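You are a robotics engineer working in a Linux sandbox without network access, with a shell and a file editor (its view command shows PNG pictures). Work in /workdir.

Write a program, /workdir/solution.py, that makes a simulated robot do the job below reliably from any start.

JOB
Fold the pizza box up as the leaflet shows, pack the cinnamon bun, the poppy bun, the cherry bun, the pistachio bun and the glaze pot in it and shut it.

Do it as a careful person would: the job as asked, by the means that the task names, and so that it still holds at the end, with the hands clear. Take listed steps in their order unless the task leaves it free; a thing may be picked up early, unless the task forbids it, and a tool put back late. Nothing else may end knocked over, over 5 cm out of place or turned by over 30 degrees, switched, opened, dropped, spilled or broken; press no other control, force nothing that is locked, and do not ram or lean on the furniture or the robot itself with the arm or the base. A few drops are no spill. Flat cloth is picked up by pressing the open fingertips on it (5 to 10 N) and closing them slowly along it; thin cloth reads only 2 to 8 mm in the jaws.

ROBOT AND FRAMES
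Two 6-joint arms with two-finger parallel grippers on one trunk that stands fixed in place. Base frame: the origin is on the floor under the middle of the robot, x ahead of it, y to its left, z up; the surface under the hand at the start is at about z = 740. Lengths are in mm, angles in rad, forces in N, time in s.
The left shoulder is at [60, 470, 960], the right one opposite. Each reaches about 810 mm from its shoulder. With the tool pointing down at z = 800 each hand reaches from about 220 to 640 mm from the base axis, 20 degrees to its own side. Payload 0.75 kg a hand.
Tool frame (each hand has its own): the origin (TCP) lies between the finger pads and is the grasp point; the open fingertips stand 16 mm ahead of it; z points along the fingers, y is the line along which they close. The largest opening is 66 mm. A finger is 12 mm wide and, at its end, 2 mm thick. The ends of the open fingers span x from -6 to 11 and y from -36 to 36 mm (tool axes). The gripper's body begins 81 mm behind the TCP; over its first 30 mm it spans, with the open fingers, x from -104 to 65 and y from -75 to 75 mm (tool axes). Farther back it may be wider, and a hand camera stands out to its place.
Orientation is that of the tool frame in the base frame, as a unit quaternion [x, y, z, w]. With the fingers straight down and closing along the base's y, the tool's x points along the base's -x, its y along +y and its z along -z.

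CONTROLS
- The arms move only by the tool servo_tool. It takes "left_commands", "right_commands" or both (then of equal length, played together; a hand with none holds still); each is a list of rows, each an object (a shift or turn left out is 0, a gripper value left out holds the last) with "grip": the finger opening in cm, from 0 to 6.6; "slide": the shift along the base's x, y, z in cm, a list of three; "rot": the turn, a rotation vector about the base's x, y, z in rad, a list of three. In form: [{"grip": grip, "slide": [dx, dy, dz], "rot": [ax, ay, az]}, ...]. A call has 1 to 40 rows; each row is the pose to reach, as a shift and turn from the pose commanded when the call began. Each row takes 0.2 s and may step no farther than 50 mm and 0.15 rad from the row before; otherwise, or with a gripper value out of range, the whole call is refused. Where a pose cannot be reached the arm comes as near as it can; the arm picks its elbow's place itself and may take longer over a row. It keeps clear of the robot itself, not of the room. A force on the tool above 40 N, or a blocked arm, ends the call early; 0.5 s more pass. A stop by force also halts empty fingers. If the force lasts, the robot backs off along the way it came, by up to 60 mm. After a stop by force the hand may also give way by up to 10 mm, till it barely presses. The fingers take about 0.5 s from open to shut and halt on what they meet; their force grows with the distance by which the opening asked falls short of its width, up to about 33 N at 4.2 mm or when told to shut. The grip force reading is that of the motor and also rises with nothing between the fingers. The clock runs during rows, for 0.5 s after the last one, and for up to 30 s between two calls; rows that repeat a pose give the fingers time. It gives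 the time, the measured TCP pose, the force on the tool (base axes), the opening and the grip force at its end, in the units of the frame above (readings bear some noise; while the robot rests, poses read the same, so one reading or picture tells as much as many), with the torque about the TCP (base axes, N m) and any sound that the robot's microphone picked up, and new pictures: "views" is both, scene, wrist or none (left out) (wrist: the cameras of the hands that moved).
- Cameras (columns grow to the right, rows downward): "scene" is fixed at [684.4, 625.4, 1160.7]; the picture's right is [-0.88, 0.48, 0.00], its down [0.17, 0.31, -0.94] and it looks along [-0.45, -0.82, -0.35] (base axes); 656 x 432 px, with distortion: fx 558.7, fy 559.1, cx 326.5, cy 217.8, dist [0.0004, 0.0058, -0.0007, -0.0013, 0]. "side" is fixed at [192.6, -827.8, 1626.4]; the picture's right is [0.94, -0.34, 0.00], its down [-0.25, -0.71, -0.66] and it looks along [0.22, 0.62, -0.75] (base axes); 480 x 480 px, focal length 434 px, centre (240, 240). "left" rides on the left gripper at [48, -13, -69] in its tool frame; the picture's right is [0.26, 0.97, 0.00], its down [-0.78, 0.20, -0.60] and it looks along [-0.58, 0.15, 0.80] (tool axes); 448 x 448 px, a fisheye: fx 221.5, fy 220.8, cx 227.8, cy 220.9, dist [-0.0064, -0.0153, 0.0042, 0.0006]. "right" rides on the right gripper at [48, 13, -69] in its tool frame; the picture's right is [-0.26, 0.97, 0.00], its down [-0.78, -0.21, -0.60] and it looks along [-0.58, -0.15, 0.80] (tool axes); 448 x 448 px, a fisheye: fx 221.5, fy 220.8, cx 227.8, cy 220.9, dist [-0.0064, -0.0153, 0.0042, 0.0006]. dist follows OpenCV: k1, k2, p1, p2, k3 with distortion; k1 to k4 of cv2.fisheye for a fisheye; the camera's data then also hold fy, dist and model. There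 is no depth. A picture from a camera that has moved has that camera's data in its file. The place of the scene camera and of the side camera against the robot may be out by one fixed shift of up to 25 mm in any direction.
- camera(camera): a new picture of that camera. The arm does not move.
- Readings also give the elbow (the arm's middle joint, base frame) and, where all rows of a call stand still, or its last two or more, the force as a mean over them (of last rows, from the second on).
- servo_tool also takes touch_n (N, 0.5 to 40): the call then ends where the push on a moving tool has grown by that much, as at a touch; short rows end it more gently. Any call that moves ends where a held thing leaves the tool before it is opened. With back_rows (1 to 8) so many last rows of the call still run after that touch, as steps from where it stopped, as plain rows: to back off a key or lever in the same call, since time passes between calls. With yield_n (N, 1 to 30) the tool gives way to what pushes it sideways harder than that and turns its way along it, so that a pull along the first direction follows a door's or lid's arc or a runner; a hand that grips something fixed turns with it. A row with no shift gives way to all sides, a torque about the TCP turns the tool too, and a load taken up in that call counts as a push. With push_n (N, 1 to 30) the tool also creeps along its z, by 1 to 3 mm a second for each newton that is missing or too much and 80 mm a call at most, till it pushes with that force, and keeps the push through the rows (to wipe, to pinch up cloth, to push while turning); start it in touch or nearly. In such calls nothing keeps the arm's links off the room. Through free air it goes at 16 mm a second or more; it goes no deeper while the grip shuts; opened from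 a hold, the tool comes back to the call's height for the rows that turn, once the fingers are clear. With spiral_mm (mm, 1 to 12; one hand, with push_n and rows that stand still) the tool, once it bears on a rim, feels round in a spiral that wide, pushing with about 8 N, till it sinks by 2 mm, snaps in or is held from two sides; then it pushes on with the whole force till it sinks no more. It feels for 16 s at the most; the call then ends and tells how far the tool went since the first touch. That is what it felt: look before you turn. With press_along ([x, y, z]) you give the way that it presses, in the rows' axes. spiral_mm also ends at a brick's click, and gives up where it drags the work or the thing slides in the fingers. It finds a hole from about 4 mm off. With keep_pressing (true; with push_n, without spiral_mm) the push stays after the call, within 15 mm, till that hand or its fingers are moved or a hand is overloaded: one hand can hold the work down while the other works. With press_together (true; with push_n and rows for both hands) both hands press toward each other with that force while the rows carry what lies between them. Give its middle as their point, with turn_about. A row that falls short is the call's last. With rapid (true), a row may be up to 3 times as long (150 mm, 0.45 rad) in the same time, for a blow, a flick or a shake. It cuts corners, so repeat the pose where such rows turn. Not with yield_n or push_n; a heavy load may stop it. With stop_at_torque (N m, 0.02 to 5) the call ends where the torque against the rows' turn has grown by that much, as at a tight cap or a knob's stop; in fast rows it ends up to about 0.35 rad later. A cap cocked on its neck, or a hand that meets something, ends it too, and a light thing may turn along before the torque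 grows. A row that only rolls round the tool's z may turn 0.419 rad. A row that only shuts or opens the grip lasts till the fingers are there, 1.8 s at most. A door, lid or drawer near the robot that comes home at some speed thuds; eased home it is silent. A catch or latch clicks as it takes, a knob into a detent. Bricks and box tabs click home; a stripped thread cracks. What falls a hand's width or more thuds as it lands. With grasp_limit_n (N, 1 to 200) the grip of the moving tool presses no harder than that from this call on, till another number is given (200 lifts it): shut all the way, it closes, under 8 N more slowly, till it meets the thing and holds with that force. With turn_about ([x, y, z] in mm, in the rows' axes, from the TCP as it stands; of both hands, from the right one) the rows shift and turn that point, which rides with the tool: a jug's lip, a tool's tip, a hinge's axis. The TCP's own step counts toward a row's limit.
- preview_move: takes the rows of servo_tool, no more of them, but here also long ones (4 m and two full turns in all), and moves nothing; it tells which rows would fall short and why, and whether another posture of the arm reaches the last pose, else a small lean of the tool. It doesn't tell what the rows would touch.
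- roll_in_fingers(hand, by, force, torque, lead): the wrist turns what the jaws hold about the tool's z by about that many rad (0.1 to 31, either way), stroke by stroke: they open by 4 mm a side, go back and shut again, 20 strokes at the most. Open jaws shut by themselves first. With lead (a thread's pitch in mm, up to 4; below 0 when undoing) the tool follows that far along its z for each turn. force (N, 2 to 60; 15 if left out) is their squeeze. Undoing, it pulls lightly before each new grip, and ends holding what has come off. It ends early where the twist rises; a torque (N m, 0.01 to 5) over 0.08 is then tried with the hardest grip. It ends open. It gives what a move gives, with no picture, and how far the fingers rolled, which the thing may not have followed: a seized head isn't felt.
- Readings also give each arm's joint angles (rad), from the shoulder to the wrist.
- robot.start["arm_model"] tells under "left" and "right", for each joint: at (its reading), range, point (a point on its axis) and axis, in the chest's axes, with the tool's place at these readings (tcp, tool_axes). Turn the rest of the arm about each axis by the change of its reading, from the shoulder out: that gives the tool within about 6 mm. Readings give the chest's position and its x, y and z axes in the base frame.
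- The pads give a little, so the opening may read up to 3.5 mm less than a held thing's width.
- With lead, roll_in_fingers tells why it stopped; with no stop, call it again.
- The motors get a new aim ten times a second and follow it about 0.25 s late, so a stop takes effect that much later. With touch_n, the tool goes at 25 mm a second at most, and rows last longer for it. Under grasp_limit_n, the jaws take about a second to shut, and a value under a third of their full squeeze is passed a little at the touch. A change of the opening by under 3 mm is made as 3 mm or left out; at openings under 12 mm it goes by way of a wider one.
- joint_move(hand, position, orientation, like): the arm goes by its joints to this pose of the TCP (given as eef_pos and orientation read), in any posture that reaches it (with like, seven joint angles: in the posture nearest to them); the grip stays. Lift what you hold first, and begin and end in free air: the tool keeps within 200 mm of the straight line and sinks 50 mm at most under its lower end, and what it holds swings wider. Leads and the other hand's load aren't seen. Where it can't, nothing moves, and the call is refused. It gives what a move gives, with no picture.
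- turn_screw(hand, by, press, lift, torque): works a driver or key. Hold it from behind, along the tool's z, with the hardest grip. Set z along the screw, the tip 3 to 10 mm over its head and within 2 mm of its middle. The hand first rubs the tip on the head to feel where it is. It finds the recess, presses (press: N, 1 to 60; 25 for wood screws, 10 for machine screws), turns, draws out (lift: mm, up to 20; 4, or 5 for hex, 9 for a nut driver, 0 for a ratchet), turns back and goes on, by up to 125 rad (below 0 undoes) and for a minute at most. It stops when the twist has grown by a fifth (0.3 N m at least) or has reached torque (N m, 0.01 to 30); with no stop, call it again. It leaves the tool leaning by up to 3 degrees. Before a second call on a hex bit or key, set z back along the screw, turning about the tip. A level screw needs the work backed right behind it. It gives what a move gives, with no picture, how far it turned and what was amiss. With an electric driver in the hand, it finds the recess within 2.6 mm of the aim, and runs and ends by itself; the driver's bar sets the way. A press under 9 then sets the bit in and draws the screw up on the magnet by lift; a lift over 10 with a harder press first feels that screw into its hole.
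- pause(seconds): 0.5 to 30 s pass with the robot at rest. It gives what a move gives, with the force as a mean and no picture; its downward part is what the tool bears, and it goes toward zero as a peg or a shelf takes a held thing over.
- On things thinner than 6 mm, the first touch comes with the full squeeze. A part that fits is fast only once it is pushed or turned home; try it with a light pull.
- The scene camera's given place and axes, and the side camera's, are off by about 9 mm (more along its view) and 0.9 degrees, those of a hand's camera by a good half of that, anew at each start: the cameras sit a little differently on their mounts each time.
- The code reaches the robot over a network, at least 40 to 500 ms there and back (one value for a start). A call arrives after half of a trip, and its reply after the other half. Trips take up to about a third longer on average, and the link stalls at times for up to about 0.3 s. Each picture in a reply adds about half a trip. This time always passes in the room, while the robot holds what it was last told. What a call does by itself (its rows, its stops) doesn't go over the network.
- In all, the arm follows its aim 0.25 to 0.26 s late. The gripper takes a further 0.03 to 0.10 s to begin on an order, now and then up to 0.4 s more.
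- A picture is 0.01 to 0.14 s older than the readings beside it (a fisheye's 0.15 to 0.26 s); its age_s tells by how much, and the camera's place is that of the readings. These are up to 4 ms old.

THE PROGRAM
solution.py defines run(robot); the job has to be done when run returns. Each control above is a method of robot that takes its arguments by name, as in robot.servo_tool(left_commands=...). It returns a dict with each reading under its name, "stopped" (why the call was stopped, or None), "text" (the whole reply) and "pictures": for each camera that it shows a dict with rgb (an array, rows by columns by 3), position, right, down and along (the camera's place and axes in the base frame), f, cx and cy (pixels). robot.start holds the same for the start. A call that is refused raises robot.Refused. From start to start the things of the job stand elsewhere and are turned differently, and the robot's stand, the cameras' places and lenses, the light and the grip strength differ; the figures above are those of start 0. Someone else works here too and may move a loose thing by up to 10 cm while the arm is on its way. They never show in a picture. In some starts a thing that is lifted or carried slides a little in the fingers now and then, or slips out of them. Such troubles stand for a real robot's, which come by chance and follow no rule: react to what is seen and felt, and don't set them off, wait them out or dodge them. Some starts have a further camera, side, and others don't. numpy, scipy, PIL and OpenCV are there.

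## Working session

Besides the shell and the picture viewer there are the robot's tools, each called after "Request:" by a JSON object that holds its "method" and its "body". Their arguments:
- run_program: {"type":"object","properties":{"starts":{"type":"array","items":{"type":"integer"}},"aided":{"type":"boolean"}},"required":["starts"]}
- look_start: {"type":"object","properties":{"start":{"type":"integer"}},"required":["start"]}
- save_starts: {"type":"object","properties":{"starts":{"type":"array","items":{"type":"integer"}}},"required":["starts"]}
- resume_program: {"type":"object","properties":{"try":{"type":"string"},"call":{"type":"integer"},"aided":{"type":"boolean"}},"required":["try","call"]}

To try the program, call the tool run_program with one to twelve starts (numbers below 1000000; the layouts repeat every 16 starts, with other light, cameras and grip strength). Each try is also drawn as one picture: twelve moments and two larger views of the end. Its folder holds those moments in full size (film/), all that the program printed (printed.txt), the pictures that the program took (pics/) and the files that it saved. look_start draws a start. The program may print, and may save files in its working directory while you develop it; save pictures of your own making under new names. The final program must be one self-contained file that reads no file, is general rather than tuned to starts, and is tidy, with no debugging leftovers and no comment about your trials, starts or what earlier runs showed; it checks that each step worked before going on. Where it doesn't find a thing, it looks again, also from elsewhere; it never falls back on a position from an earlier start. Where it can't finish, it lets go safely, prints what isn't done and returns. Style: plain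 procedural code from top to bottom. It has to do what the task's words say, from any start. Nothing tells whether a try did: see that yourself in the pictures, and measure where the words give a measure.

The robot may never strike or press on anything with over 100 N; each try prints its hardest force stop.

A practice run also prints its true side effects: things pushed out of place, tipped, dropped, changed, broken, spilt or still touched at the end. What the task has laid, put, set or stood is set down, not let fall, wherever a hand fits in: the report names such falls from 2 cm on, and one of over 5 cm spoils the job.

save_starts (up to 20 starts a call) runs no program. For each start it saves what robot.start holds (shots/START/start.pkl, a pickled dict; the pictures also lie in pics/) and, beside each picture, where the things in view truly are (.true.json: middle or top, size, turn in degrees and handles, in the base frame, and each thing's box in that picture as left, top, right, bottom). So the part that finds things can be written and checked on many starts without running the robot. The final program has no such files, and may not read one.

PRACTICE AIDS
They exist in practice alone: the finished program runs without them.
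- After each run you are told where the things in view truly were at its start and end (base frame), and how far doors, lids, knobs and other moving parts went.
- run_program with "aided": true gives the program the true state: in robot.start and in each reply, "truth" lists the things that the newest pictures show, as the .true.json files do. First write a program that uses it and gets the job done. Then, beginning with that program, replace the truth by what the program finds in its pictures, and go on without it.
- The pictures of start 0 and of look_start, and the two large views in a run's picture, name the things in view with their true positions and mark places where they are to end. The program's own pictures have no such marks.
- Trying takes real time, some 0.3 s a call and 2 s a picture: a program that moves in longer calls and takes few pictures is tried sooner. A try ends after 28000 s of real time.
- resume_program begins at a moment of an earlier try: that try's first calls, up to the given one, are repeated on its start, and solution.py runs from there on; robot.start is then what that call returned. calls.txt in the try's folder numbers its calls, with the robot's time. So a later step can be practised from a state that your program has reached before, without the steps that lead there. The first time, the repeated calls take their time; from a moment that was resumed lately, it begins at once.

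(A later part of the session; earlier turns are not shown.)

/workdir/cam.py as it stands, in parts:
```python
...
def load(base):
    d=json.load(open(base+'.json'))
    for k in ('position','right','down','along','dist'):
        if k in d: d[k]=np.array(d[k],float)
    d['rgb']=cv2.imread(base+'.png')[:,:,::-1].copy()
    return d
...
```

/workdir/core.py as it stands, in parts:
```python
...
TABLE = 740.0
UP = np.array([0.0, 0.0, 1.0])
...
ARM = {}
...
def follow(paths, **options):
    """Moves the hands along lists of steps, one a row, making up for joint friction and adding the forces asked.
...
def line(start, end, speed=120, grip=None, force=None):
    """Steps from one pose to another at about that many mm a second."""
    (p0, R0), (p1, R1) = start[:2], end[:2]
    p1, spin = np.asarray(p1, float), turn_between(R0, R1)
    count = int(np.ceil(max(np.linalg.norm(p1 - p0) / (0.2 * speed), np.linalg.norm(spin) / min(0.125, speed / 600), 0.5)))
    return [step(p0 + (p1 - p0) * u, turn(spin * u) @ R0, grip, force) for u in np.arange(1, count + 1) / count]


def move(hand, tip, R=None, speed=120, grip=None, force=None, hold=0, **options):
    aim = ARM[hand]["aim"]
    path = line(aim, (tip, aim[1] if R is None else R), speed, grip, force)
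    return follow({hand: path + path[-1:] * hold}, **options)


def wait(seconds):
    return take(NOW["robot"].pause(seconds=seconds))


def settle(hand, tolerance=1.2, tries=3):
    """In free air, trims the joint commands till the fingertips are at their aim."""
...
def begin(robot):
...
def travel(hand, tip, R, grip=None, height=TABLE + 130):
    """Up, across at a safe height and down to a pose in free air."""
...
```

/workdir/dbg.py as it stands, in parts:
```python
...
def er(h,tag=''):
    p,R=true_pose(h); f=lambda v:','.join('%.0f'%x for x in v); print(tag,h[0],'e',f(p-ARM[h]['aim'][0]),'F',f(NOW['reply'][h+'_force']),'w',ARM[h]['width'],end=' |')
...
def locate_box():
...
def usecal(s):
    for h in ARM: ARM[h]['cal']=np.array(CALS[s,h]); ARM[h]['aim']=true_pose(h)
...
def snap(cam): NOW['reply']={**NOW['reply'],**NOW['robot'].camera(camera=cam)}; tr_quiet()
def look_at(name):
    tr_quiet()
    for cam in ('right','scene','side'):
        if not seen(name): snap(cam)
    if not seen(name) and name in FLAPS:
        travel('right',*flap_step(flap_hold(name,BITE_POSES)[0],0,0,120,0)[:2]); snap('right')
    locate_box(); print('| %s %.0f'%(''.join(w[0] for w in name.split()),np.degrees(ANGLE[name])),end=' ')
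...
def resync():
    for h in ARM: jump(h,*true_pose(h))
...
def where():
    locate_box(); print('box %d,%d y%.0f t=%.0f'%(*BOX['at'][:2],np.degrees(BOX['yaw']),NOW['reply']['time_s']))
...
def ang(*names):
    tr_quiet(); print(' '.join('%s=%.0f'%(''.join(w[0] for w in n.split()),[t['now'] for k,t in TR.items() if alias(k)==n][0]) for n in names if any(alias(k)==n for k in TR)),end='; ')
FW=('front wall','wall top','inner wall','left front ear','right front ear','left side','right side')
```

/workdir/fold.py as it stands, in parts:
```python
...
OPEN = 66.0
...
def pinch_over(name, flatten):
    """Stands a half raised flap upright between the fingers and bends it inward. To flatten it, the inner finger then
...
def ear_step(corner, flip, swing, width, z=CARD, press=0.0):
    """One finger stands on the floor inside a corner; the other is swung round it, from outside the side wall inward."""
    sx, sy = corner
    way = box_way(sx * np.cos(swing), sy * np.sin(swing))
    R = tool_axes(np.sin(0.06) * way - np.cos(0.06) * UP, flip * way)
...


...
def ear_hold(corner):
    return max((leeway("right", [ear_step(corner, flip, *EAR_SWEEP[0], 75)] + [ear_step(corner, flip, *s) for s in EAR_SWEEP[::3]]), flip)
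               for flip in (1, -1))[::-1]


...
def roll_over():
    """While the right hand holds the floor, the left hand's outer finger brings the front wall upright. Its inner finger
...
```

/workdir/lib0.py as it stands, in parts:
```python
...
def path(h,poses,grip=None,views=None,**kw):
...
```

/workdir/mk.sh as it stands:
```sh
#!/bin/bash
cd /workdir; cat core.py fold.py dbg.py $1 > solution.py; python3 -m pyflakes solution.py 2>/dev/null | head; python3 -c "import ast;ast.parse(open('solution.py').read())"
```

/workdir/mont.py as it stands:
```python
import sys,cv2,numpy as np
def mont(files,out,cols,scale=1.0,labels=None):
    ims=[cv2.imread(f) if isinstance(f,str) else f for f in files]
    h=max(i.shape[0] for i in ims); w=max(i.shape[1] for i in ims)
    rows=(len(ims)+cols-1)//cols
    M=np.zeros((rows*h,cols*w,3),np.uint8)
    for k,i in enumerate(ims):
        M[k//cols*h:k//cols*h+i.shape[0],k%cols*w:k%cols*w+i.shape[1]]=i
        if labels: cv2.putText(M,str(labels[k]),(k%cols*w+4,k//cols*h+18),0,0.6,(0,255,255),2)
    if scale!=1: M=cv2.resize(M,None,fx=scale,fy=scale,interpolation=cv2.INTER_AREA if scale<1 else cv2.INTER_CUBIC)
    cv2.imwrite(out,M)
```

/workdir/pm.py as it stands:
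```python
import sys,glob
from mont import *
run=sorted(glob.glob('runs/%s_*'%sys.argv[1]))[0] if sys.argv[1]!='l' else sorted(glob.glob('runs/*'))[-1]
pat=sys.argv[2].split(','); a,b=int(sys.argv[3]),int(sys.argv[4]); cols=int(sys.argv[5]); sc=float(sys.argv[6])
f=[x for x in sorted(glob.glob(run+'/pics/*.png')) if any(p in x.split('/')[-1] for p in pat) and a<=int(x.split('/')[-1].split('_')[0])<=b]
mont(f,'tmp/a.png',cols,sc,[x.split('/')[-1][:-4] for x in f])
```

```bash
cd /workdir && cat fold.py
```

```text
BOX = {"at": np.zeros(3), "yaw": 0.0}
ANGLE = {}
CARD = 3.0
OPEN = 66.0
LEVEL = -0.038
WORK = np.array([415.0, -270.0, TABLE])
P = {"inset": 11.0, "press": 22.0, "limit": 11.0, "shove": 10.0}
# Flaps that are raised off the table: the middle of the crease, the way the flap points, its width, and the places
# along the crease where a hand may take it.
FLAPS = {"right side": ((91.5, 0), (1, 0), 53.0, (0, -40, 40)), "left side": ((-91.5, 0), (-1, 0), 53.0, (0, -40, 40)),
         "right wing": ((87, 258), (1, 0), 44.5, (0, -25, 25)), "left wing": ((-87, 258), (-1, 0), 44.5, (0, -25, 25)),
         "flap": ((0, 333.4), (0, 1), 44.3, (0, -35, 35)), "inner wall": ((0, -156.3), (0, -1), 49.7, (0,)),
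         "front wall": ((0, -96.5), (0, -1), 61.0, (0,))}


def on_box(x, y, z=0.0):
    return BOX["at"] + rot_z(BOX["yaw"]) @ [x, y, z]


def box_way(x, y, z=0.0):
    return rot_z(BOX["yaw"]) @ [x, y, z]


def kept_angle(folded):
    """What a crease keeps of the angle to which it was folded."""
    return max(0.0, 0.59 * (folded - np.radians(13)))


def finger_at(point, R, offset, grip=None, force=None):
    """The step that puts the jaws' lowest corner, offset mm along their closing line, at a point."""
    return step(point - R @ [3.5 - 5 * np.tanh(12 * R[2, 0]), offset, 0], R, grip, force)


def flap_step(hold, tilt, u, z, offset, grip=None, press=0.0):
    """The hand tilts inward over a flap's crease. The point of the jaws that lies offset mm inward of their middle
    is u mm outside the crease and z mm over the table."""
    name, flip, lean, along = hold
    (x, y), (dx, dy) = FLAPS[name][:2]
    out = box_way(dx, dy)
    R = tool_axes(np.sin(tilt) * out - np.cos(tilt) * UP, flip * out) @ rot_y(lean)
    return finger_at(on_box(x + along * dy, y + along * dx, z) + u * out, R, -flip * offset, grip, -press * UP)


BITE_POSES = [(-0.075, -5, 70, 33), (-0.075, -5, 3, 33), (0.3, -18, 3, 30), (0.58, -18, 3, 30), (0.84, -18, 3, 28)]
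PINCH_POSES = [(0, 25, 65, 0), (0, 25, 10, 0), (0, 0, 28, 0), (0.3, -8, 27, 0), (0.6, -16, 24, 0), (0.87, -21, 19, 0), (0.87, -35, 3, 4)]


def flap_hold(name, poses, hand="right"):
    """The best way for a hand to go through these poses at a flap, and its leeway."""
    rated = []
    for lean in (0, -0.17, 0.17, -0.35, 0.35):
        for along in FLAPS[name][3]:
            for flip in (1, -1):
                hold = (name, flip, lean, along)
                room = leeway(hand, [flap_step(hold, *pose) for pose in poses])
                rated.append((min(room, 0.12) - 0.15 * abs(lean) - abs(along) / 2000, room, hold))
    return max(rated)[:0:-1]


def come_down(pose, grip, clear=20):
    """Brings the right hand to just over a pose, trims it there and lowers it."""
    travel("right", pose[0] + clear * UP, pose[1], grip, TABLE + 110)
    settle("right")
    return move("right", pose[0], speed=50)


def tilt_at(name):
    along = true_pose("right")[1][:, 2]
    return np.arctan2(along @ box_way(*FLAPS[name][1]), -along[2])


def outer_height(name):
    tip, R = true_pose("right")
    return tip[2] + np.sign(R[:, 1] @ box_way(*FLAPS[name][1])) * R[2, 1] * ARM["right"]["width"] / 2


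def bite(name):
    """The outer finger slides over the table up to the flap's edge, the inner one stands on the card inside the crease,
    and the hand squeezes and tilts, which lifts the edge; then it lets the flap spring back."""
    arm, size, angle = ARM["right"], FLAPS[name][2], max(ANGLE[name], 0)
    flat = angle < np.radians(6)
    top = np.radians(33 if flat else 42 if name == "front wall" else 48)
    hold = flap_hold(name, [(-0.08, -5, 70, 33), (-0.08, -5, 3, 33)] + [(t, -18, 3, 30) for t in (top / 3, top / 1.5, top)])[0]
    reach = size * np.cos(angle) + 2 * np.sin(angle)
    width = min(OPEN, reach + {"inner wall": 4.5, "front wall": 30}.get(name, 13))
    inset, level = width - reach, -0.04

    def sliding(u, press):
        return flap_step(hold, -0.085, reach + u, 0, -width / 2, width, press)

    def standing(tilt, w, grip, press):
        return flap_step(hold, tilt, -inset - 5, CARD, w / 2, grip, press)
    come_down(sliding(8, 3), width, 15 + size * np.sin(angle) + 45 * (name == "front wall"))
    follow({"right": [sliding(u, 3) for u in (8, 8, 5, 2, -1, -4, -5)] + [sliding(-5, 18)] * 2})
    if flat:
        ground = outer_height(name)
        for _ in range(4):
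            follow({"right": [standing(level, width, width, 20)] * 2})
            gap = outer_height(name) - ground
            note("g%.1f" % gap)
            if gap > 0.15:
                level -= (gap - 0.2) / width
                break
            level += 0.015
    if follow({"right": [standing(level, width, width, 20)] * 2 + [standing(level, width - 1, width - 12, 21)] * 4}, grasp_limit_n=P["limit"]):
        note("c%.0f" % (arm["width"] - width))
        if flat: note("g%.1f" % (outer_height(name) - ground))
        inside = np.clip(arm["width"] + 1.5 - reach, 1, inset)
        tilts = np.r_[-0.02, 0.02, np.linspace(0, top, int(top / 0.08) + 1)[1:]]
        rise = np.minimum(np.sin(angle) + (3 + inside * np.sin(tilts)) / size, 0.8)
        widths = size * np.sqrt(1 - rise ** 2) + inside * np.cos(tilts)
        widths += np.linspace(arm["width"] - widths[0], -3 * top, len(tilts))
        if follow({"right": [standing(t, w, w - 9 - 8 * t, 21 - 8 * t) for t, w in zip(tilts, widths)]}) and (arm["width"] > widths[-1] - 9 or not flat):
            wait(4)
        note("t%.0f" % (arm["width"] - widths[-1]), name)
    tilt = tilt_at(name)
    follow({"right": [standing(tilt, w, w, 6) for w in np.linspace(arm["width"], OPEN, 5)] + [standing(tilt, OPEN, OPEN, 6)]
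            + [standing(t, OPEN, OPEN, 6) for t in np.linspace(tilt, 0, 8)]})
    move("right", arm["aim"][0] + 70 * UP, grip=OPEN)


def pinch_over(name, flatten):
    """Stands a half raised flap upright between the fingers and bends it inward. To flatten it, the inner finger then
    steps down on the card and the outer one presses the flap further."""
    arm, size, angle = ARM["right"], FLAPS[name][2], ANGLE[name]
    hold = flap_hold(name, PINCH_POSES)[0]
    top, overlap = np.radians(50 if flatten else 55 if name == "inner wall" else 52), 0.34 * size
    high = 0.9 * size + 2 - overlap
    low = np.clip(size * np.sin(angle) + 2 - overlap, CARD + 1, high)
    inner, outer = (low - 3) / np.tan(angle) - 2, size * np.cos(angle) + 2
    middle = (inner + outer) / 2
    come_down(flap_step(hold, 0, middle, low, 0), abs(outer - inner) + 16, overlap + 15)
    follow({"right": [flap_step(hold, 0, middle, low, 0, 0)] * 3
            + [flap_step(hold, 0, middle * (1 - u), low + (high - low) * u, 0, 0) for u in np.linspace(0, 1, 9)[1:]]
            + [flap_step(hold, 0, 0, high, 0, 0)] * 2 + [flap_step(hold, 0, 0, high - 2, 0, 0, 6)] * 2}, grasp_limit_n=200)
    note("r%.1f" % arm["width"], name)
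    radius = true_pose("right")[0][2] - TABLE - 1.5

    def pinched(t, press):
        return flap_step(hold, t, -radius * np.sin(t), 1.5 + radius * np.cos(t), 0, 0, press)

    def anchored(t, w, grip, press):
        return flap_step(hold, t, 1.3 - radius / np.sin(top), CARD, w / 2, grip, press)
    if not 0.8 < arm["width"] < 4:
        move("right", arm["aim"][0], grip=OPEN, hold=3)
    elif follow({"right": [pinched(t, 6) for t in np.linspace(0, top, 10)] + [pinched(top, 6)]}) and flatten:
        note("o", name)
        gap = (radius * np.cos(top) - 1.5) / np.sin(top)
        follow({"right": [anchored(top, gap + 3, gap, 10)] * 3 + [anchored(top, w, w - 3, 15) for w in np.linspace(gap, 7, 6)] + [anchored(top, 7, 4, 15)] * 2})
        wait(5); note("f", name)
        follow({"right": [anchored(top - 0.5 * w / OPEN, w, w, 7) for w in np.arange(12, OPEN + 1, 6)]})
    else:
        wait(7); note("o", name)
        follow({"right": [pinched(t, 2) for t in np.linspace(tilt_at(name), 0.1, 7)]})
        move("right", arm["aim"][0], grip=30, hold=3)
    move("right", arm["aim"][0] - 60 * arm["aim"][1][:, 2])


def raise_flap(name, least, flatten=False):
    """Works at a flap, by the means that suits its angle, till it keeps at least that angle."""
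    for _ in range(9):
        look_at(name)
        if ANGLE[name] > least:
            return
        if np.linalg.norm(BOX["at"] - WORK) > 30 or abs(BOX["yaw"] - np.pi) > 0.12:
            if ANGLE["right side"] > 1.0:
                slide_box("right side", WORK, np.pi)
                look_at(name)
        if ANGLE[name] < np.radians(29):
            bite(name)
        else:
            pinch_over(name, flatten)
    raise Stuck("the %s does not stay up" % name)


def ear_step(corner, flip, swing, width, z=CARD, press=0.0):
    """One finger stands on the floor inside a corner; the other is swung round it, from outside the side wall inward."""
    sx, sy = corner
    way = box_way(sx * np.cos(swing), sy * np.sin(swing))
    R = tool_axes(np.sin(0.06) * way - np.cos(0.06) * UP, flip * way)
    return finger_at(on_box(65 * sx, 62 * sy, z), R, -flip * width / 2, width, -press * UP)


EAR_SWEEP = [(np.radians(a), np.interp(a, (27, 60, 75, 90, 115, 141), (66, 66, 57, 45, 25, 2))) for a in range(27, 142, 6)]


def ear_hold(corner):
    return max((leeway("right", [ear_step(corner, flip, *EAR_SWEEP[0], 75)] + [ear_step(corner, flip, *s) for s in EAR_SWEEP[::3]]), flip)
               for flip in (1, -1))[::-1]


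def fold_ear(corner):
    arm = ARM["right"]
    flip, room = ear_hold(corner)
    travel("right", *ear_step(corner, flip, *EAR_SWEEP[0], 75)[:2], OPEN, TABLE + 90)
    settle("right")
    follow({"right": line(arm["aim"], ear_step(corner, flip, *EAR_SWEEP[0]), 70) + [ear_step(corner, flip, *EAR_SWEEP[0], press=14)] * 2})
    follow({"right": [ear_step(corner, flip, *s, press=16) for s in EAR_SWEEP]}, grasp_limit_n=200)
    wait(5); note("ear")
    back = [(np.radians(a), w) for a, w in ((135, 12), (129, 21), (123, 30), (117, 38), (111, 45), (105, 52))]
    follow({"right": [ear_step(corner, flip, *s, press=10) for s in back]})
    move("right", arm["aim"][0] + 75 * UP)


def drag_box(at):
    """Presses the fingertips on the box's floor and draws it over the table to a new place."""
    old = BOX["at"].copy()
    count = int(np.linalg.norm(at - old) / 12) + 1

    def plan(closing, lean, spot):
        R = tool_axes(-UP, box_way(*closing)) @ rot_y(lean)
        path = [finger_at(old + (at - old) * u + box_way(0, spot, CARD), R, 0, 20, -18 * UP) for u in np.arange(count + 1) / count]
        return min(leeway("right", path[::3] + path[-1:]), 0.12) - 0.15 * abs(lean) - spot / 2000, path
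    path = max((plan(closing, lean, spot) for closing in ((1, 0), (-1, 0), (0, 1), (0, -1))
                for lean in (0, -0.3, 0.3) for spot in (0, 50)), key=lambda rated: rated[0])[1]
    come_down(path[0], 20)
    follow({"right": path[:1] * 2 + path + path[-1:]})
    move("right", path[-1][0] + 70 * UP)


def slide_box(name, at, yaw):
    """Takes a standing flap between the fingers and slides the box over the table to a new place."""
    old, old_yaw, tilt = BOX["at"].copy(), BOX["yaw"], ANGLE[name] - np.pi / 2
    swing = (yaw - old_yaw + np.pi) % (2 * np.pi) - np.pi
    count = int(max(np.linalg.norm(at - old) / 14, abs(swing) / 0.04)) + 1

    def plan(hold):
        path = []
        for u in np.arange(count + 1) / count:
            BOX["at"], BOX["yaw"] = old + (at - old) * u, old_yaw + swing * u
            path.append(flap_step(hold, tilt, -28 * np.sin(tilt), 28 * np.cos(tilt), 0, 0))
        return min(leeway("right", path[::3] + path[-1:]), 0.12) - 0.15 * abs(hold[2]), path
    path = max((plan((name, flip, lean, along)) for lean in (0, -0.3, 0.3) for along in FLAPS[name][3] for flip in (1, -1)),
               key=lambda rated: rated[0])[1]
    tip, R = path[0][:2]
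    travel("right", tip - 45 * R[:, 2], R, 40, TABLE + 110)
    move("right", tip, speed=70)
    follow({"right": [path[0]] * 4 + path + path[-1:]}, grasp_limit_n=200)
    move("right", path[-1][0], grip=30, hold=2)
    move("right", path[-1][0] - 50 * path[-1][1][:, 2])


def hold_floor(y, press):
    """The right hand's fingertips hold the box's floor down, the hand leaning back over the lid."""
    rated = []
    for lean in (0.5, 0.35):
        R = tool_axes(box_way(0, -np.sin(lean), -np.cos(lean)), box_way(1, 0))
        R = R if R[:, 0] @ box_way(0, -1) > 0 else R @ rot_z(np.pi)
        pose = finger_at(on_box(0, y, CARD), R, 0, 40, -press * UP)
        rated.append((min(leeway("right", [pose]), 0.1) + lean / 10, pose))
    pose = max(rated, key=lambda r: r[0])[1]
    come_down(pose, 40, 30)
    follow({"right": [pose] * 3})


def roll_over():
    """While the right hand holds the floor, the left hand's outer finger brings the front wall upright. Its inner finger
    then folds the inner wall down over the ears, and the jaws close on the doubled wall till its tabs are home."""
    arm, name, slant = ARM["left"], "front wall", 0.6
    hold = flap_hold(name, [(-slant, 45, 90, -33), (-slant, 40, 30, -33), (-slant, 0, 47, -33), (-0.3, 0, 44, -20), (0, 0, 22, 0)], "left")[0]
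    print(hold)

    def ploughing(wall, gap=0, back=0):
        offset = 2 + gap + max(0, 10 * np.sin(wall + slant - np.pi / 2))
        u = 59.8 * np.cos(wall) + (back - 10) * np.sin(slant) + offset * np.cos(slant)
        z = 1.5 + 59.8 * np.sin(wall) + (back - 10) * np.cos(slant) - offset * np.sin(slant)
        return flap_step(hold, -slant, u, z, -OPEN / 2, OPEN)

    def folding(slope):
        degrees = np.degrees(slope)
        tilt = np.interp(degrees, (165, 215), (slant, 0))
        u = np.interp(degrees, (210, 270), (0, -6.5)) + 37 * np.cos(slope) + 1.5 * np.sin(slope)
        z = np.interp(degrees, (210, 270), (61.3, 57)) + 37 * np.sin(slope) - 1.5 * np.cos(slope)
        width = (1.5 - u) / np.cos(tilt)
        return flap_step(hold, -tilt, u, z, width / 2, width, np.interp(degrees, (165, 220), (0, 8)))
    start = ANGLE[name]
    hold_floor(5, 18); er("right")
    travel("left", *ploughing(start, 7, 65)[:2], OPEN, TABLE + 130)
    settle("left")
    move("left", ploughing(start, 7)[0], speed=60); ang(*FW); where()
    path = [ploughing(wall) for wall in np.linspace(start, np.pi / 2, 11)] + [ploughing(np.pi / 2)]
    path += [folding(np.radians(165))] * 2 + [folding(slope) for slope in np.radians(np.arange(170, 266, 5))]
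    for i in range(0, len(path), 4):
        ok = follow({"left": path[i:i + 4]}, grasp_limit_n=200); er("left"); ang(*FW); where()
        if i in (8, 20): snap("scene")
        if not ok: break
    else:
        follow({"left": [step(*path[-1][:2], 0, -10 * UP)] * 5}); er("left"); ang(*FW); tr()
        wait(4)
    move("left", arm["aim"][0], grip=max(30, arm["width"]), hold=3)
    move("left", arm["aim"][0] + 80 * UP)
    move("right", ARM["right"]["aim"][0] - 80 * ARM["right"]["aim"][1][:, 2])
```

```bash
cd /workdir && cat dbg.py tmp/r.py
```

```text
import pickle
np.set_printoptions(precision=1,suppress=True,linewidth=200)
TR={};PR={}
def debug(*a): print(*a)
def tr(tag=''):
    o=NOW['reply']; s=''
    for t in o.get('truth',[]):
        old=PR.get(t['name'],0); PR[t['name']]=t.get('now',0); TR[t['name']]=t
        if 'now' in t and abs(t['now'])>2.5 and round(t['now'])!=round(old): s+=' %s=%.0f'%(''.join(w[0] for w in t['name'][10:].split()),t['now'])
        if t['name']=='pizza box': s+=' box %d,%d,%d y%d'%(*t['centre'],t['yaw']%360)
    snd=[l for l in o['text'].split('\n') if not l.startswith(('left_','right_','chest','time_s','right joints','left joints','stop','taken'))]
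    print('%s t=%.0f'%(tag,o['time_s']),s,snd or '')
def er(h,tag=''):
    p,R=true_pose(h); f=lambda v:','.join('%.0f'%x for x in v); print(tag,h[0],'e',f(p-ARM[h]['aim'][0]),'F',f(NOW['reply'][h+'_force']),'w',ARM[h]['width'],end=' |')
CALS= {(0, 'right'): [-0.00945, -0.00272, 0.00386, 0.03703, -0.01185, 0.01735, -0.86276, -2.7309, 0.32524, -4.55429, -3.57339, 9.79986, -0.00062, -0.02345, 0.01875], (0, 'left'): [0.00781, 0.00112, -0.01235, -0.00622, 0.01618, -0.02214, 2.59882, 2.46937, -1.66987, -1.69764, 0.11549, -2.49272, -0.00095, -0.00944, 0.02256], (3, 'right'): [-0.00918, -0.002, -0.00045, 0.03591, 0.03202, -0.02601, 5.79795, -2.69412, -0.28994, 8.14306, -4.39379, -6.23499, 0.00788, -0.00051, 0.00697], (3, 'left'): [0.01646, 0.00814, -0.00743, -0.05152, -0.002, -0.0161, 0.04589, -1.62392, -2.0177, -0.72513, 1.94099, 6.39648, -0.00877, 0.00243, 0.01141], (15, 'right'): [-0.00923, -0.00053, 0.00612, 0.02368, -0.04798, 0.00257, -7.71209, -0.28298, 1.62472, -2.38419, 8.28306, 2.00787, -0.00103, 0.02841, -0.02945], (15, 'left'): [-0.0085, -0.00835, 0.01093, 0.03287, 0.00428, -0.0254, 3.75221, -0.00657, -4.05883, 0.62442, -0.16573, -4.62412, -0.00273, -0.00822, 0.02556]}


def locate_box():
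    tr_quiet()
    b=TR['pizza box']; c=complex(*b['centre'][:2]); r=np.exp(1j*np.radians(b['yaw']))*9000
    now={t['name']:t for t in NOW['reply']['truth']}
    for k,v in {'right side':91.5,'left side':-91.5,'front wall':-96.5j,'back wall':96.5j,'lid':149.7j}.items():
        if 'pizza box '+k in now: r+=(complex(*now['pizza box '+k]['pivot'][:2])-c)*np.conj(v)
    BOX['at']=np.array([c.real,c.imag,TABLE]); BOX['yaw']=np.angle(r)%(2*np.pi)
    for k,t in TR.items():
        if 'now' in t: ANGLE[alias(k)]=np.radians(t['now'])
    if 'pizza box wall top' in TR and 'pizza box inner wall' in TR: ANGLE['inner wall']=np.radians(TR['pizza box inner wall']['now']+TR['pizza box wall top']['now'])
def tr_quiet():
    for t in NOW['reply'].get('truth',[]): TR[t['name']]=t
def usecal(s):
    for h in ARM: ARM[h]['cal']=np.array(CALS[s,h]); ARM[h]['aim']=true_pose(h)
def look(tag='',cam='scene'):
    NOW['reply']={**NOW['reply'],**NOW['robot'].camera(camera=cam)}; tr(tag)
def jtorque(h):
    o=NOW['reply']; q=ARM[h]['q']; s=-1 if h=='left' else 1
    tip,R=forward(h,q); J=forward(h,q,True)
    A=np.array([turn_between(R,forward(h,q+1e-5*np.eye(6)[i])[1])/1e-5 for i in range(6)]).T
    F=np.array(o[h+'_force']); T=np.array(o[h+'_ft_torque'])+np.cross(-TIP*R[:,2]/1000,F)
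    cp,cR=ARM[h]['sent']; qc=inverse(h,cp+TIP*cR[:,2],cR)
    return J.T@F/1000+A.T@T, q-qc

def alias(n):
    n=n[10:]
    return 'flap' if 'flap' in n else n.replace('lid wing','wing')
def seen(name): return name in [alias(t['name']) for t in NOW['reply']['truth']]
def snap(cam): NOW['reply']={**NOW['reply'],**NOW['robot'].camera(camera=cam)}; tr_quiet()
def look_at(name):
    tr_quiet()
    for cam in ('right','scene','side'):
        if not seen(name): snap(cam)
    if not seen(name) and name in FLAPS:
        travel('right',*flap_step(flap_hold(name,BITE_POSES)[0],0,0,120,0)[:2]); snap('right')
    locate_box(); print('| %s %.0f'%(''.join(w[0] for w in name.split()),np.degrees(ANGLE[name])),end=' ')
def slow(paths,n=2,**k):
    c=max(len(p) for p in paths.values())
    for i in range(0,c,n):
        ok=follow({h:p[i:i+n] or p[-1:] for h,p in paths.items()},**k)
        for h in paths: er(h,str(i))
        tr()
def resync():
    for h in ARM: jump(h,*true_pose(h))
def note(tag,name=None):
    tr_quiet(); a=''
    if name:
        n=[t['now'] for k,t in TR.items() if alias(k)==name or (name=='inner wall' and alias(k)=='wall top')]
        a='=%.0f'%sum(n)
    print(tag+a,end=' ')
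def where():
    locate_box(); print('box %d,%d y%.0f t=%.0f'%(*BOX['at'][:2],np.degrees(BOX['yaw']),NOW['reply']['time_s']))
def which():
    tr_quiet(); c=TR['pizza box']['centre']; return {431:0,392:3,439:15}[min((431,392,439),key=lambda v:abs(v-c[0]))]
def diag(name,tag=''):
    locate_box(); p,R=true_pose('right'); (x,y),(dx,dy)=FLAPS[name][:2]; out=box_way(dx,dy); c=on_box(x,y); w=ARM['right']['width']
    f=sorted([p+R@[3.5-5*np.tanh(12*R[2,0]),s*w/2,0] for s in (1,-1)],key=lambda v:v@out); F=np.array(NOW['reply']['right_force'])
    print('%s tl%.0f in %.1f,%.1f out %.1f,%.1f w%.1f g%.0f F%.0f,%.0f a%.1f b%.0f'%(tag,1000*tilt_at(name),(f[0]-c)@out,f[0][2]-TABLE,(f[1]-c)@out,f[1][2]-TABLE,w,NOW['reply']['right_gripper_force'],F@out,F[2],np.degrees(ANGLE[name]),c@out))
def ang(*names):
    tr_quiet(); print(' '.join('%s=%.0f'%(''.join(w[0] for w in n.split()),[t['now'] for k,t in TR.items() if alias(k)==n][0]) for n in names if any(alias(k)==n for k in TR)),end='; ')
FW=('front wall','wall top','inner wall','left front ear','right front ear','left side','right side')
def run(robot):
    begin(robot); usecal(which()); locate_box()
    drag_box(np.array([415,-285,TABLE])); where()
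    for n in ('right side','left side'):
        raise_flap(n,np.radians(80)); where()
    slide_box('right side',WORK,np.pi); where()
    for c,n in (((-1,-1),'left front ear'),((1,-1),'right front ear'),((1,1),'right back ear'),((-1,1),'left back ear')):
        look_at(n); fold_ear(c); ang('left side','right side',n); where()
    raise_flap('inner wall',np.radians(82)); ang(*FW); where()
    for i in range(5):
        look_at('front wall')
        if ANGLE['front wall']>np.radians(35): break
        bite('front wall'); ang(*FW); where()
    slide_box('right side',np.array([400,-75,TABLE]),np.pi); where()
    snap('scene')
```

```bash
cd /workdir && tail -5 runs/037_start3/calls.txt | cut -c1-200; ls runs/037_start3 runs/037_start3/pics | tail -20; cat > tmp/r.py <<'E'
def run(robot):
    begin(robot); usecal(3); resync(); snap('scene'); snap('right'); locate_box(); ang(*FW); where()
    roll_over(); ang(*FW); where()
    snap('scene'); snap('left')
E
./mk.sh tmp/r.py
```

```text
230 569.3 s servo_tool
231 575.1 s servo_tool
232 576.7 s servo_tool
233 578.2 s servo_tool
234 578.5 s camera
000_side.json
000_side.png
180_right.json
180_right.png
181_scene.json
181_scene.png
182_side.json
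182_side.png
185_right.json
185_right.png
193_right.json
193_right.png
194_scene.json
194_scene.png
195_side.json
195_side.png
199_right.json
199_right.png
278_scene.json
278_scene.png
```

View /workdir/start0/pics/000_scene.png

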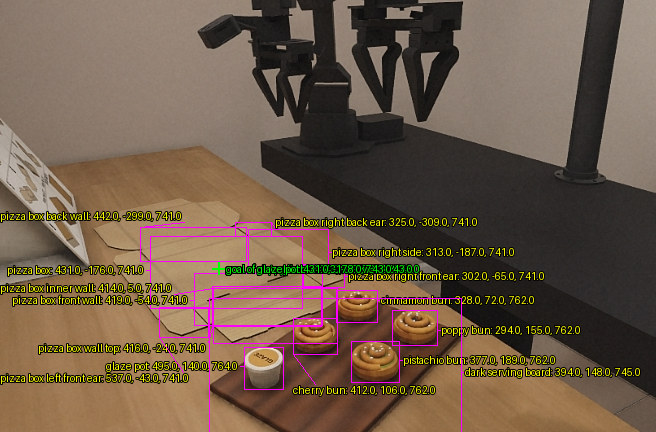

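Request:
{"method": "resume_program", "body": {"try": "037_start3", "call": 233, "aided": true}}

```text
start 3: the program ran to its end; ended at 635 s after 32 calls; force stops 1, the hardest at 42 N; side effects: none; picture: runs/038_start3/film.png
truly, at the start (base frame, mm): pizza box middle [392.0, -210.0, 741.0], turned -167.0 degrees; cinnamon bun middle [327.0, 106.0, 762.0]; pizza box inside top [392.0, -212.0, 743.0], turned -167.0 degrees; poppy bun middle [328.0, 196.0, 762.0]; cherry bun middle [418.0, 105.0, 762.0]; pistachio bun middle [418.0, 195.0, 762.0]; glaze pot middle [507.0, 105.0, 764.0], turned -90.0 degrees; dark serving board middle [418.0, 150.0, 745.0], turned -90.0 degrees; pizza box right side middle [277.0, -237.0, 741.0], turned to 0.0 degrees (shut 90.0, open 0.0); pizza box right front ear middle [249.0, -118.0, 741.0], turned to -0.0 degrees (shut 90.0, open 0.0); pizza box inner wall middle [350.0, -33.0, 741.0], turned to 0.0 degrees (shut 90.0, open 0.0); pizza box front wall middle [364.0, -90.0, 741.0], turned to -0.0 degrees (shut 90.0, open 0.0); pizza box wall top middle [357.0, -61.0, 741.0], turned to -0.0 degrees (shut 90.0, open 0.0); pizza box right back ear middle [305.0, -357.0, 741.0], turned to 0.0 degrees (shut 90.0, open 0.0); pizza box left front ear middle [479.0, -64.0, 741.0], turned to -0.0 degrees (shut 90.0, open 0.0); pizza box left side middle [507.0, -183.0, 741.0], turned to 0.0 degrees (shut 90.0, open 0.0)
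truly, at the end (base frame, mm): pizza box middle [402.0, -85.0, 741.0], turned 178.0 degrees; cinnamon bun middle [327.0, 106.0, 762.0]; pizza box inside top [402.0, -87.0, 743.0], turned 178.0 degrees; poppy bun middle [328.0, 196.0, 762.0]; cherry bun middle [418.0, 105.0, 762.0]; pistachio bun middle [418.0, 195.0, 762.0]; glaze pot middle [507.0, 105.0, 764.0], turned -90.0 degrees; pizza box inner wall middle [406.0, 29.0, 807.0], turned to 83.0 degrees (shut 90.0, open 0.0); pizza box left back ear middle [466.0, -185.0, 773.0], turned to 80.7 degrees (shut 90.0, open 0.0); pizza box left side middle [498.0, -89.0, 768.0], turned to 79.8 degrees (shut 90.0, open 0.0); pizza box wall top middle [407.0, 46.0, 786.0], turned to 1.5 degrees (shut 90.0, open 0.0); pizza box right back ear middle [327.0, -191.0, 772.0], turned to 59.1 degrees (shut 90.0, open 0.0); pizza box back wall middle [397.0, -208.0, 741.0], turned to -0.0 degrees (shut 90.0, open 0.0); pizza box right side middle [306.0, -82.0, 768.0], turned to 79.7 degrees (shut 90.0, open 0.0); pizza box front wall middle [406.0, 28.0, 763.0], turned to 52.5 degrees (shut 90.0, open 0.0); pizza box left front ear middle [473.0, 11.0, 773.0], turned to 79.7 degrees (shut 90.0, open 0.0)
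truly, parts that move: pizza box right side turns from 90 (shut) to 0 (open) degrees: 0 at the start, 0 to 141.2 on the way, 79.7 at the end; pizza box right front ear turns from 90 (shut) to 0 (open) degrees: -0 at the start, -10.7 to 122.1 on the way, 79.7 at the end; pizza box inner wall turns from 90 (shut) to 0 (open) degrees: 0 at the start, 0 to 139.7 on the way, 83 at the end; pizza box front wall turns from 90 (shut) to 0 (open) degrees: -0 at the start, -0.2 to 92.5 on the way, 52.5 at the end; pizza box wall top turns from 90 (shut) to 0 (open) degrees: -0 at the start, -0.2 to 10.8 on the way, 1.5 at the end; pizza box right back ear turns from 90 (shut) to 0 (open) degrees: 0 at the start, -11 to 103.7 on the way, 59.1 at the end; pizza box left front ear turns from 90 (shut) to 0 (open) degrees: -0 at the start, -10.7 to 135.1 on the way, 79.7 at the end; pizza box left side turns from 90 (shut) to 0 (open) degrees: 0 at the start, 0 to 141.2 on the way, 79.8 at the end
fw=42 wt=1 iw=82 lfe=79 rfe=69 ls=78 rs=73; box 400,-79 y179 t=580
('front wall', 1, 0, 0)
 r e 1,1,-0 F 1,-0,16 w 39.8 |fw=42 wt=1 iw=82 lfe=79 rfe=69 ls=78 rs=73; box 400,-78 y179 t=598
 l e -0,1,-2 F -8,10,2 w 66.1 |fw=54 wt=1 iw=82 lfe=79 rfe=75 ls=78 rs=72; box 400,-78 y179 t=599
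 l e 1,3,-3 F -10,11,2 w 66.1 |fw=71 wt=1 iw=82 lfe=84 rfe=83 ls=77 rs=72; box 400,-78 y179 t=601
 l e 1,3,-3 F -9,13,4 w 66.1 |fw=86 wt=1 iw=78 lfe=88 rfe=93 ls=77 rs=72; box 400,-78 y179 t=602
 l e 2,-1,2 F -8,10,6 w 43.1 |fw=89 wt=0 iw=79 lfe=89 rfe=95 ls=77 rs=75; box 400,-78 y179 t=606
 l e 2,-4,8 F -7,8,10 w 40.3 |fw=92 wt=1 iw=82 lfe=100 rfe=101 ls=77 rs=76; box 400,-78 y179 t=607
 l e 2,-5,17 F -7,10,20 w 36.1 |fw=92 wt=4 iw=86 lfe=97 rfe=101 ls=78 rs=78; box 401,-78 y179 t=610
 l e 2,-6,27 F 2,-6,34 w 28.8 |fw=92 wt=5 iw=86 lfe=98 rfe=102 ls=78 rs=78; box 401,-78 y179 t=612
 l e 3,-7,35 F 1,-2,32 w 20.7 |fw=92 wt=8 iw=83 lfe=100 rfe=102 ls=79 rs=79; box 401,-78 y179 t=614
 l e 3,-8,37 F -2,1,33 w 16.2 |fw=92 wt=10 iw=82 lfe=101 rfe=103 ls=79 rs=79; box 401,-79 y178 t=619
SHORT ['stopped in row 2 (left hand): the force on the tool passed its limit at 42 N (the readings are from after the stop); the commanded pose is now the mea']
 l e 0,0,0 F -4,7,3 w 12.6 |fw=92 wt=5 iw=90 lfe=101 rfe=101 ls=80 rs=80;  t=624  box 401,-79,741 y178 wt=5 iw=90 fw=92 lfe=101 rfe=101 ls=80 rs=80 lbe=81 
fw=52 wt=2 iw=83 lfe=80 rfe=101 ls=80 rs=80; box 402,-85 y178 t=634
```

```bash
cd /workdir && grep -n "HALF" -A6 fit0.py | head -30; ls runs/038_start3/pics; python3 pm.py l scene,left 0 999 3 1.0; python3 - <<'E'
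import json
for t in json.load(open('/workdir/start0/pics/000_scene.true.json')) if __import__('os').path.exists('/workdir/start0/pics/000_scene.true.json') else json.load(open(__import__('glob').glob('/workdir/shots/0/pics/*scene*.true.json')[0])):
    print(t)
E
```

```text
4:HALF=[(0,-206),(33,-206),(34,-209),(66,-209),(67,-206),(86,-206),(88.7,-156),(94,-152.5),(132.5,-152.5),(142.5,-133),(142.5,-94),(144.5,-93),(144.5,93),(142.5,94),(142.5,133),(132.5,152.5),(94,152.5),(87,156.5),(97,159.5),(107,168.5),(115,180.5),(131.5,206.5),(131.5,309.5),(87,326.5),(81.5,333.5),(70,377.7),(0,377.7)]
5-CRE=[((91.5,-93),(91.5,93)),((0,96.5),(88,96.5)),((0,149.7),(86,149.7)),((0,333.4),(82,333.4)),((87,158),(87,328)),((0,-96.5),(30,-96.5)),((95,93.3),(140,93.3)),((95,-93.3),(140,-93.3)),((93,-148),(93,-98)),((93,148),(93,98)),((36,-89.8),(66,-89.8))]
6-def samples(step=7):
7-    P=[];N=[];K=[]
8:    for kind,segs in ((0,list(zip(HALF,HALF[1:]))),(1,CRE)):
9-        for a,b in segs:
10-            a=np.array(a,float);b=np.array(b,float);L=np.linalg.norm(b-a)
11-            if L<12: continue
12-            n=int(L//step); d=(b-a)/L
13-            for u in (np.arange(n)+.5)/n:
14-                for s in (1,-1):
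--
74:    for a,b in list(zip(HALF,HALF[1:]))+CRE: cv2.line(im,f(-a[0],a[1]),f(-b[0],b[1]),(255,0,0),1)
75-    cv2.imwrite('tmp/a.png',im)
282_scene.json
282_scene.png
283_right.json
283_right.png
297_scene.json
297_scene.png
301_scene.json
301_scene.png
310_scene.json
310_scene.png
311_left.json
311_left.png
time_s
things
```

View /workdir/tmp/a.png

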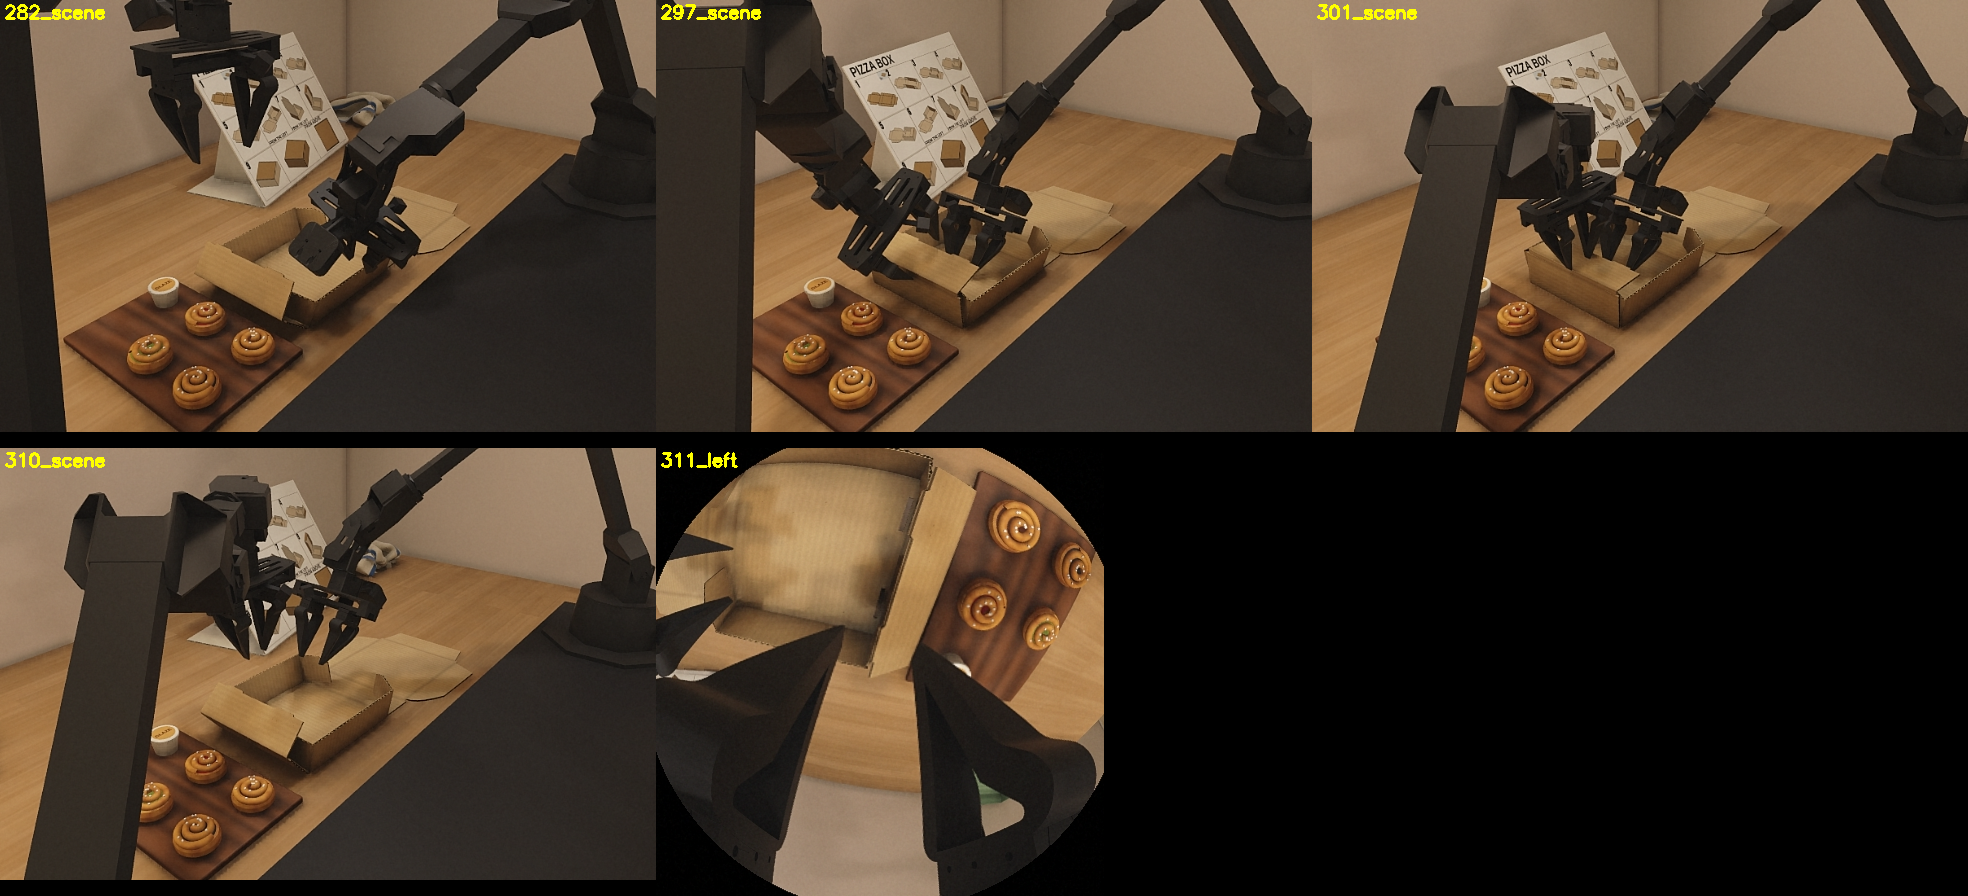

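```bash
cd /workdir
grep -n " 2[3-7][0-9]\.[0-9] s" runs/037_start3/calls.txt | head -40; head -c 1500 runs/037_start3/printed.txt
```

```text
98:98 231.4 s servo_tool
99:99 239.2 s pause
100:100 241.7 s servo_tool
101:101 243.5 s servo_tool
102:102 245.0 s servo_tool
103:103 246.0 s servo_tool
104:104 248.3 s servo_tool
105:105 249.9 s servo_tool
106:106 252.3 s servo_tool
107:107 254.0 s servo_tool
108:108 255.4 s servo_tool
109:109 256.4 s servo_tool
110:110 259.2 s joint_move
111:111 260.6 s servo_tool
112:112 263.0 s servo_tool
113:113 269.2 s servo_tool
114:114 275.0 s pause
115:115 277.4 s servo_tool
116:116 279.2 s servo_tool
box 409,-274 y193 t=12
| rs 0 g0.6 c-1 g-0.0 t-15=18 | rs 18 c1 t-1=86 | rs 48 r2.0=90 o=141 | rs 83 box 425,-273 y191 t=105
| ls 0 | ls 0 g0.9 c-6 g0.3 t-14=3 | ls 3 g0.3 c-1 g0.7 t-12=19 | ls 19 c-1 t-6=71 | ls 38 | ls 38 r2.0=90 o=141 | ls 83 box 416,-273 y179 t=245
box 416,-272 y179 t=255
| lfe -1 ear ls=77 rs=82 lfe=79; box 419,-278 y182 t=279
| rfe -1 ear SHORT ['stopped in row 1 (right hand): the held thing left the tool; the commanded pose is now the measured one']
ls=77 rs=77 rfe=69; box 387,-319 y163 t=300
| rbe -1 ear ls=77 rs=84 rbe=60; box 309,-245 y230 t=326
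| lbe -1 SHORT ['stopped in row 21 (right hand): the held thing left the tool; the commanded pose is now the measured one']
ear ls=78 rs=83 lbe=82; box 314,-241 y229 t=354
| iw 1 | iw 1 g0.8 c-1 g0.2 t1=39 | iw 12 c-1 t-1=64 | iw 31 r2.0=90 o=146 | iw 83 fw=-0 wt=1 iw=82 lfe=78 rfe=69 ls=78 rs=83; box 410,-283 y179 t=470
| fw -0 g0.1 g1.4 c-1 g-0.3 t-11=27 fw=8 wt=2 iw=82 lfe=78 rfe=69 ls=78 rs=79; box 408,-295 y179 t=499
| fw 8 c-2 t-4=53 fw=27 wt=2 iw=83 lfe=78 rfe=69 ls=78 rs=74; box 406,-305 y180 t=531
| fw 27 c-8 t-9=78 fw=43 wt=1 iw=82 lfe=79 rfe=69 ls=78 rs=73; box 405,-319 y180 t=563
| fw 43 box 400,-79 y179 t=578
```

```bash
cd /workdir && cat > tmp/r.py <<'E'
def run(robot):
    begin(robot); usecal(3); resync(); snap('scene'); snap('right'); locate_box(); where()
    for n in ('right side','left side'):
        look_at(n); pinch_over(n,True); ang(n,'left front ear','right front ear','left back ear','right back ear'); where()
    for c,n,s in (((-1,-1),'left front ear','left side'),((1,-1),'right front ear','right side')):
        look_at(n); flip,room=ear_hold(c); arm=ARM['right']; print(flip)
        travel("right", *ear_step(c, flip, *EAR_SWEEP[0], 75)[:2], OPEN, TABLE + 90); settle('right')
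        follow({"right": line(arm["aim"], ear_step(c, flip, *EAR_SWEEP[0]), 70) + [ear_step(c, flip, *EAR_SWEEP[0], press=20)] * 2})
        for i in range(0,len(EAR_SWEEP),2):
            follow({"right": [ear_step(c, flip, *w, press=22) for w in EAR_SWEEP[i:i+2]]}, grasp_limit_n=200); er('right','%d'%np.degrees(EAR_SWEEP[i+1][0])); ang(n,s); where()
        wait(5)
        back = [(np.radians(a), w) for a, w in ((135, 12), (129, 21), (123, 30), (117, 38), (111, 45), (105, 52))]
        follow({"right": [ear_step(c, flip, *w, press=10) for w in back]})
        move("right", arm["aim"][0] + 75 * UP); ang(n,s); where()
E
./mk.sh tmp/r.py
```

```text
(no output)
```

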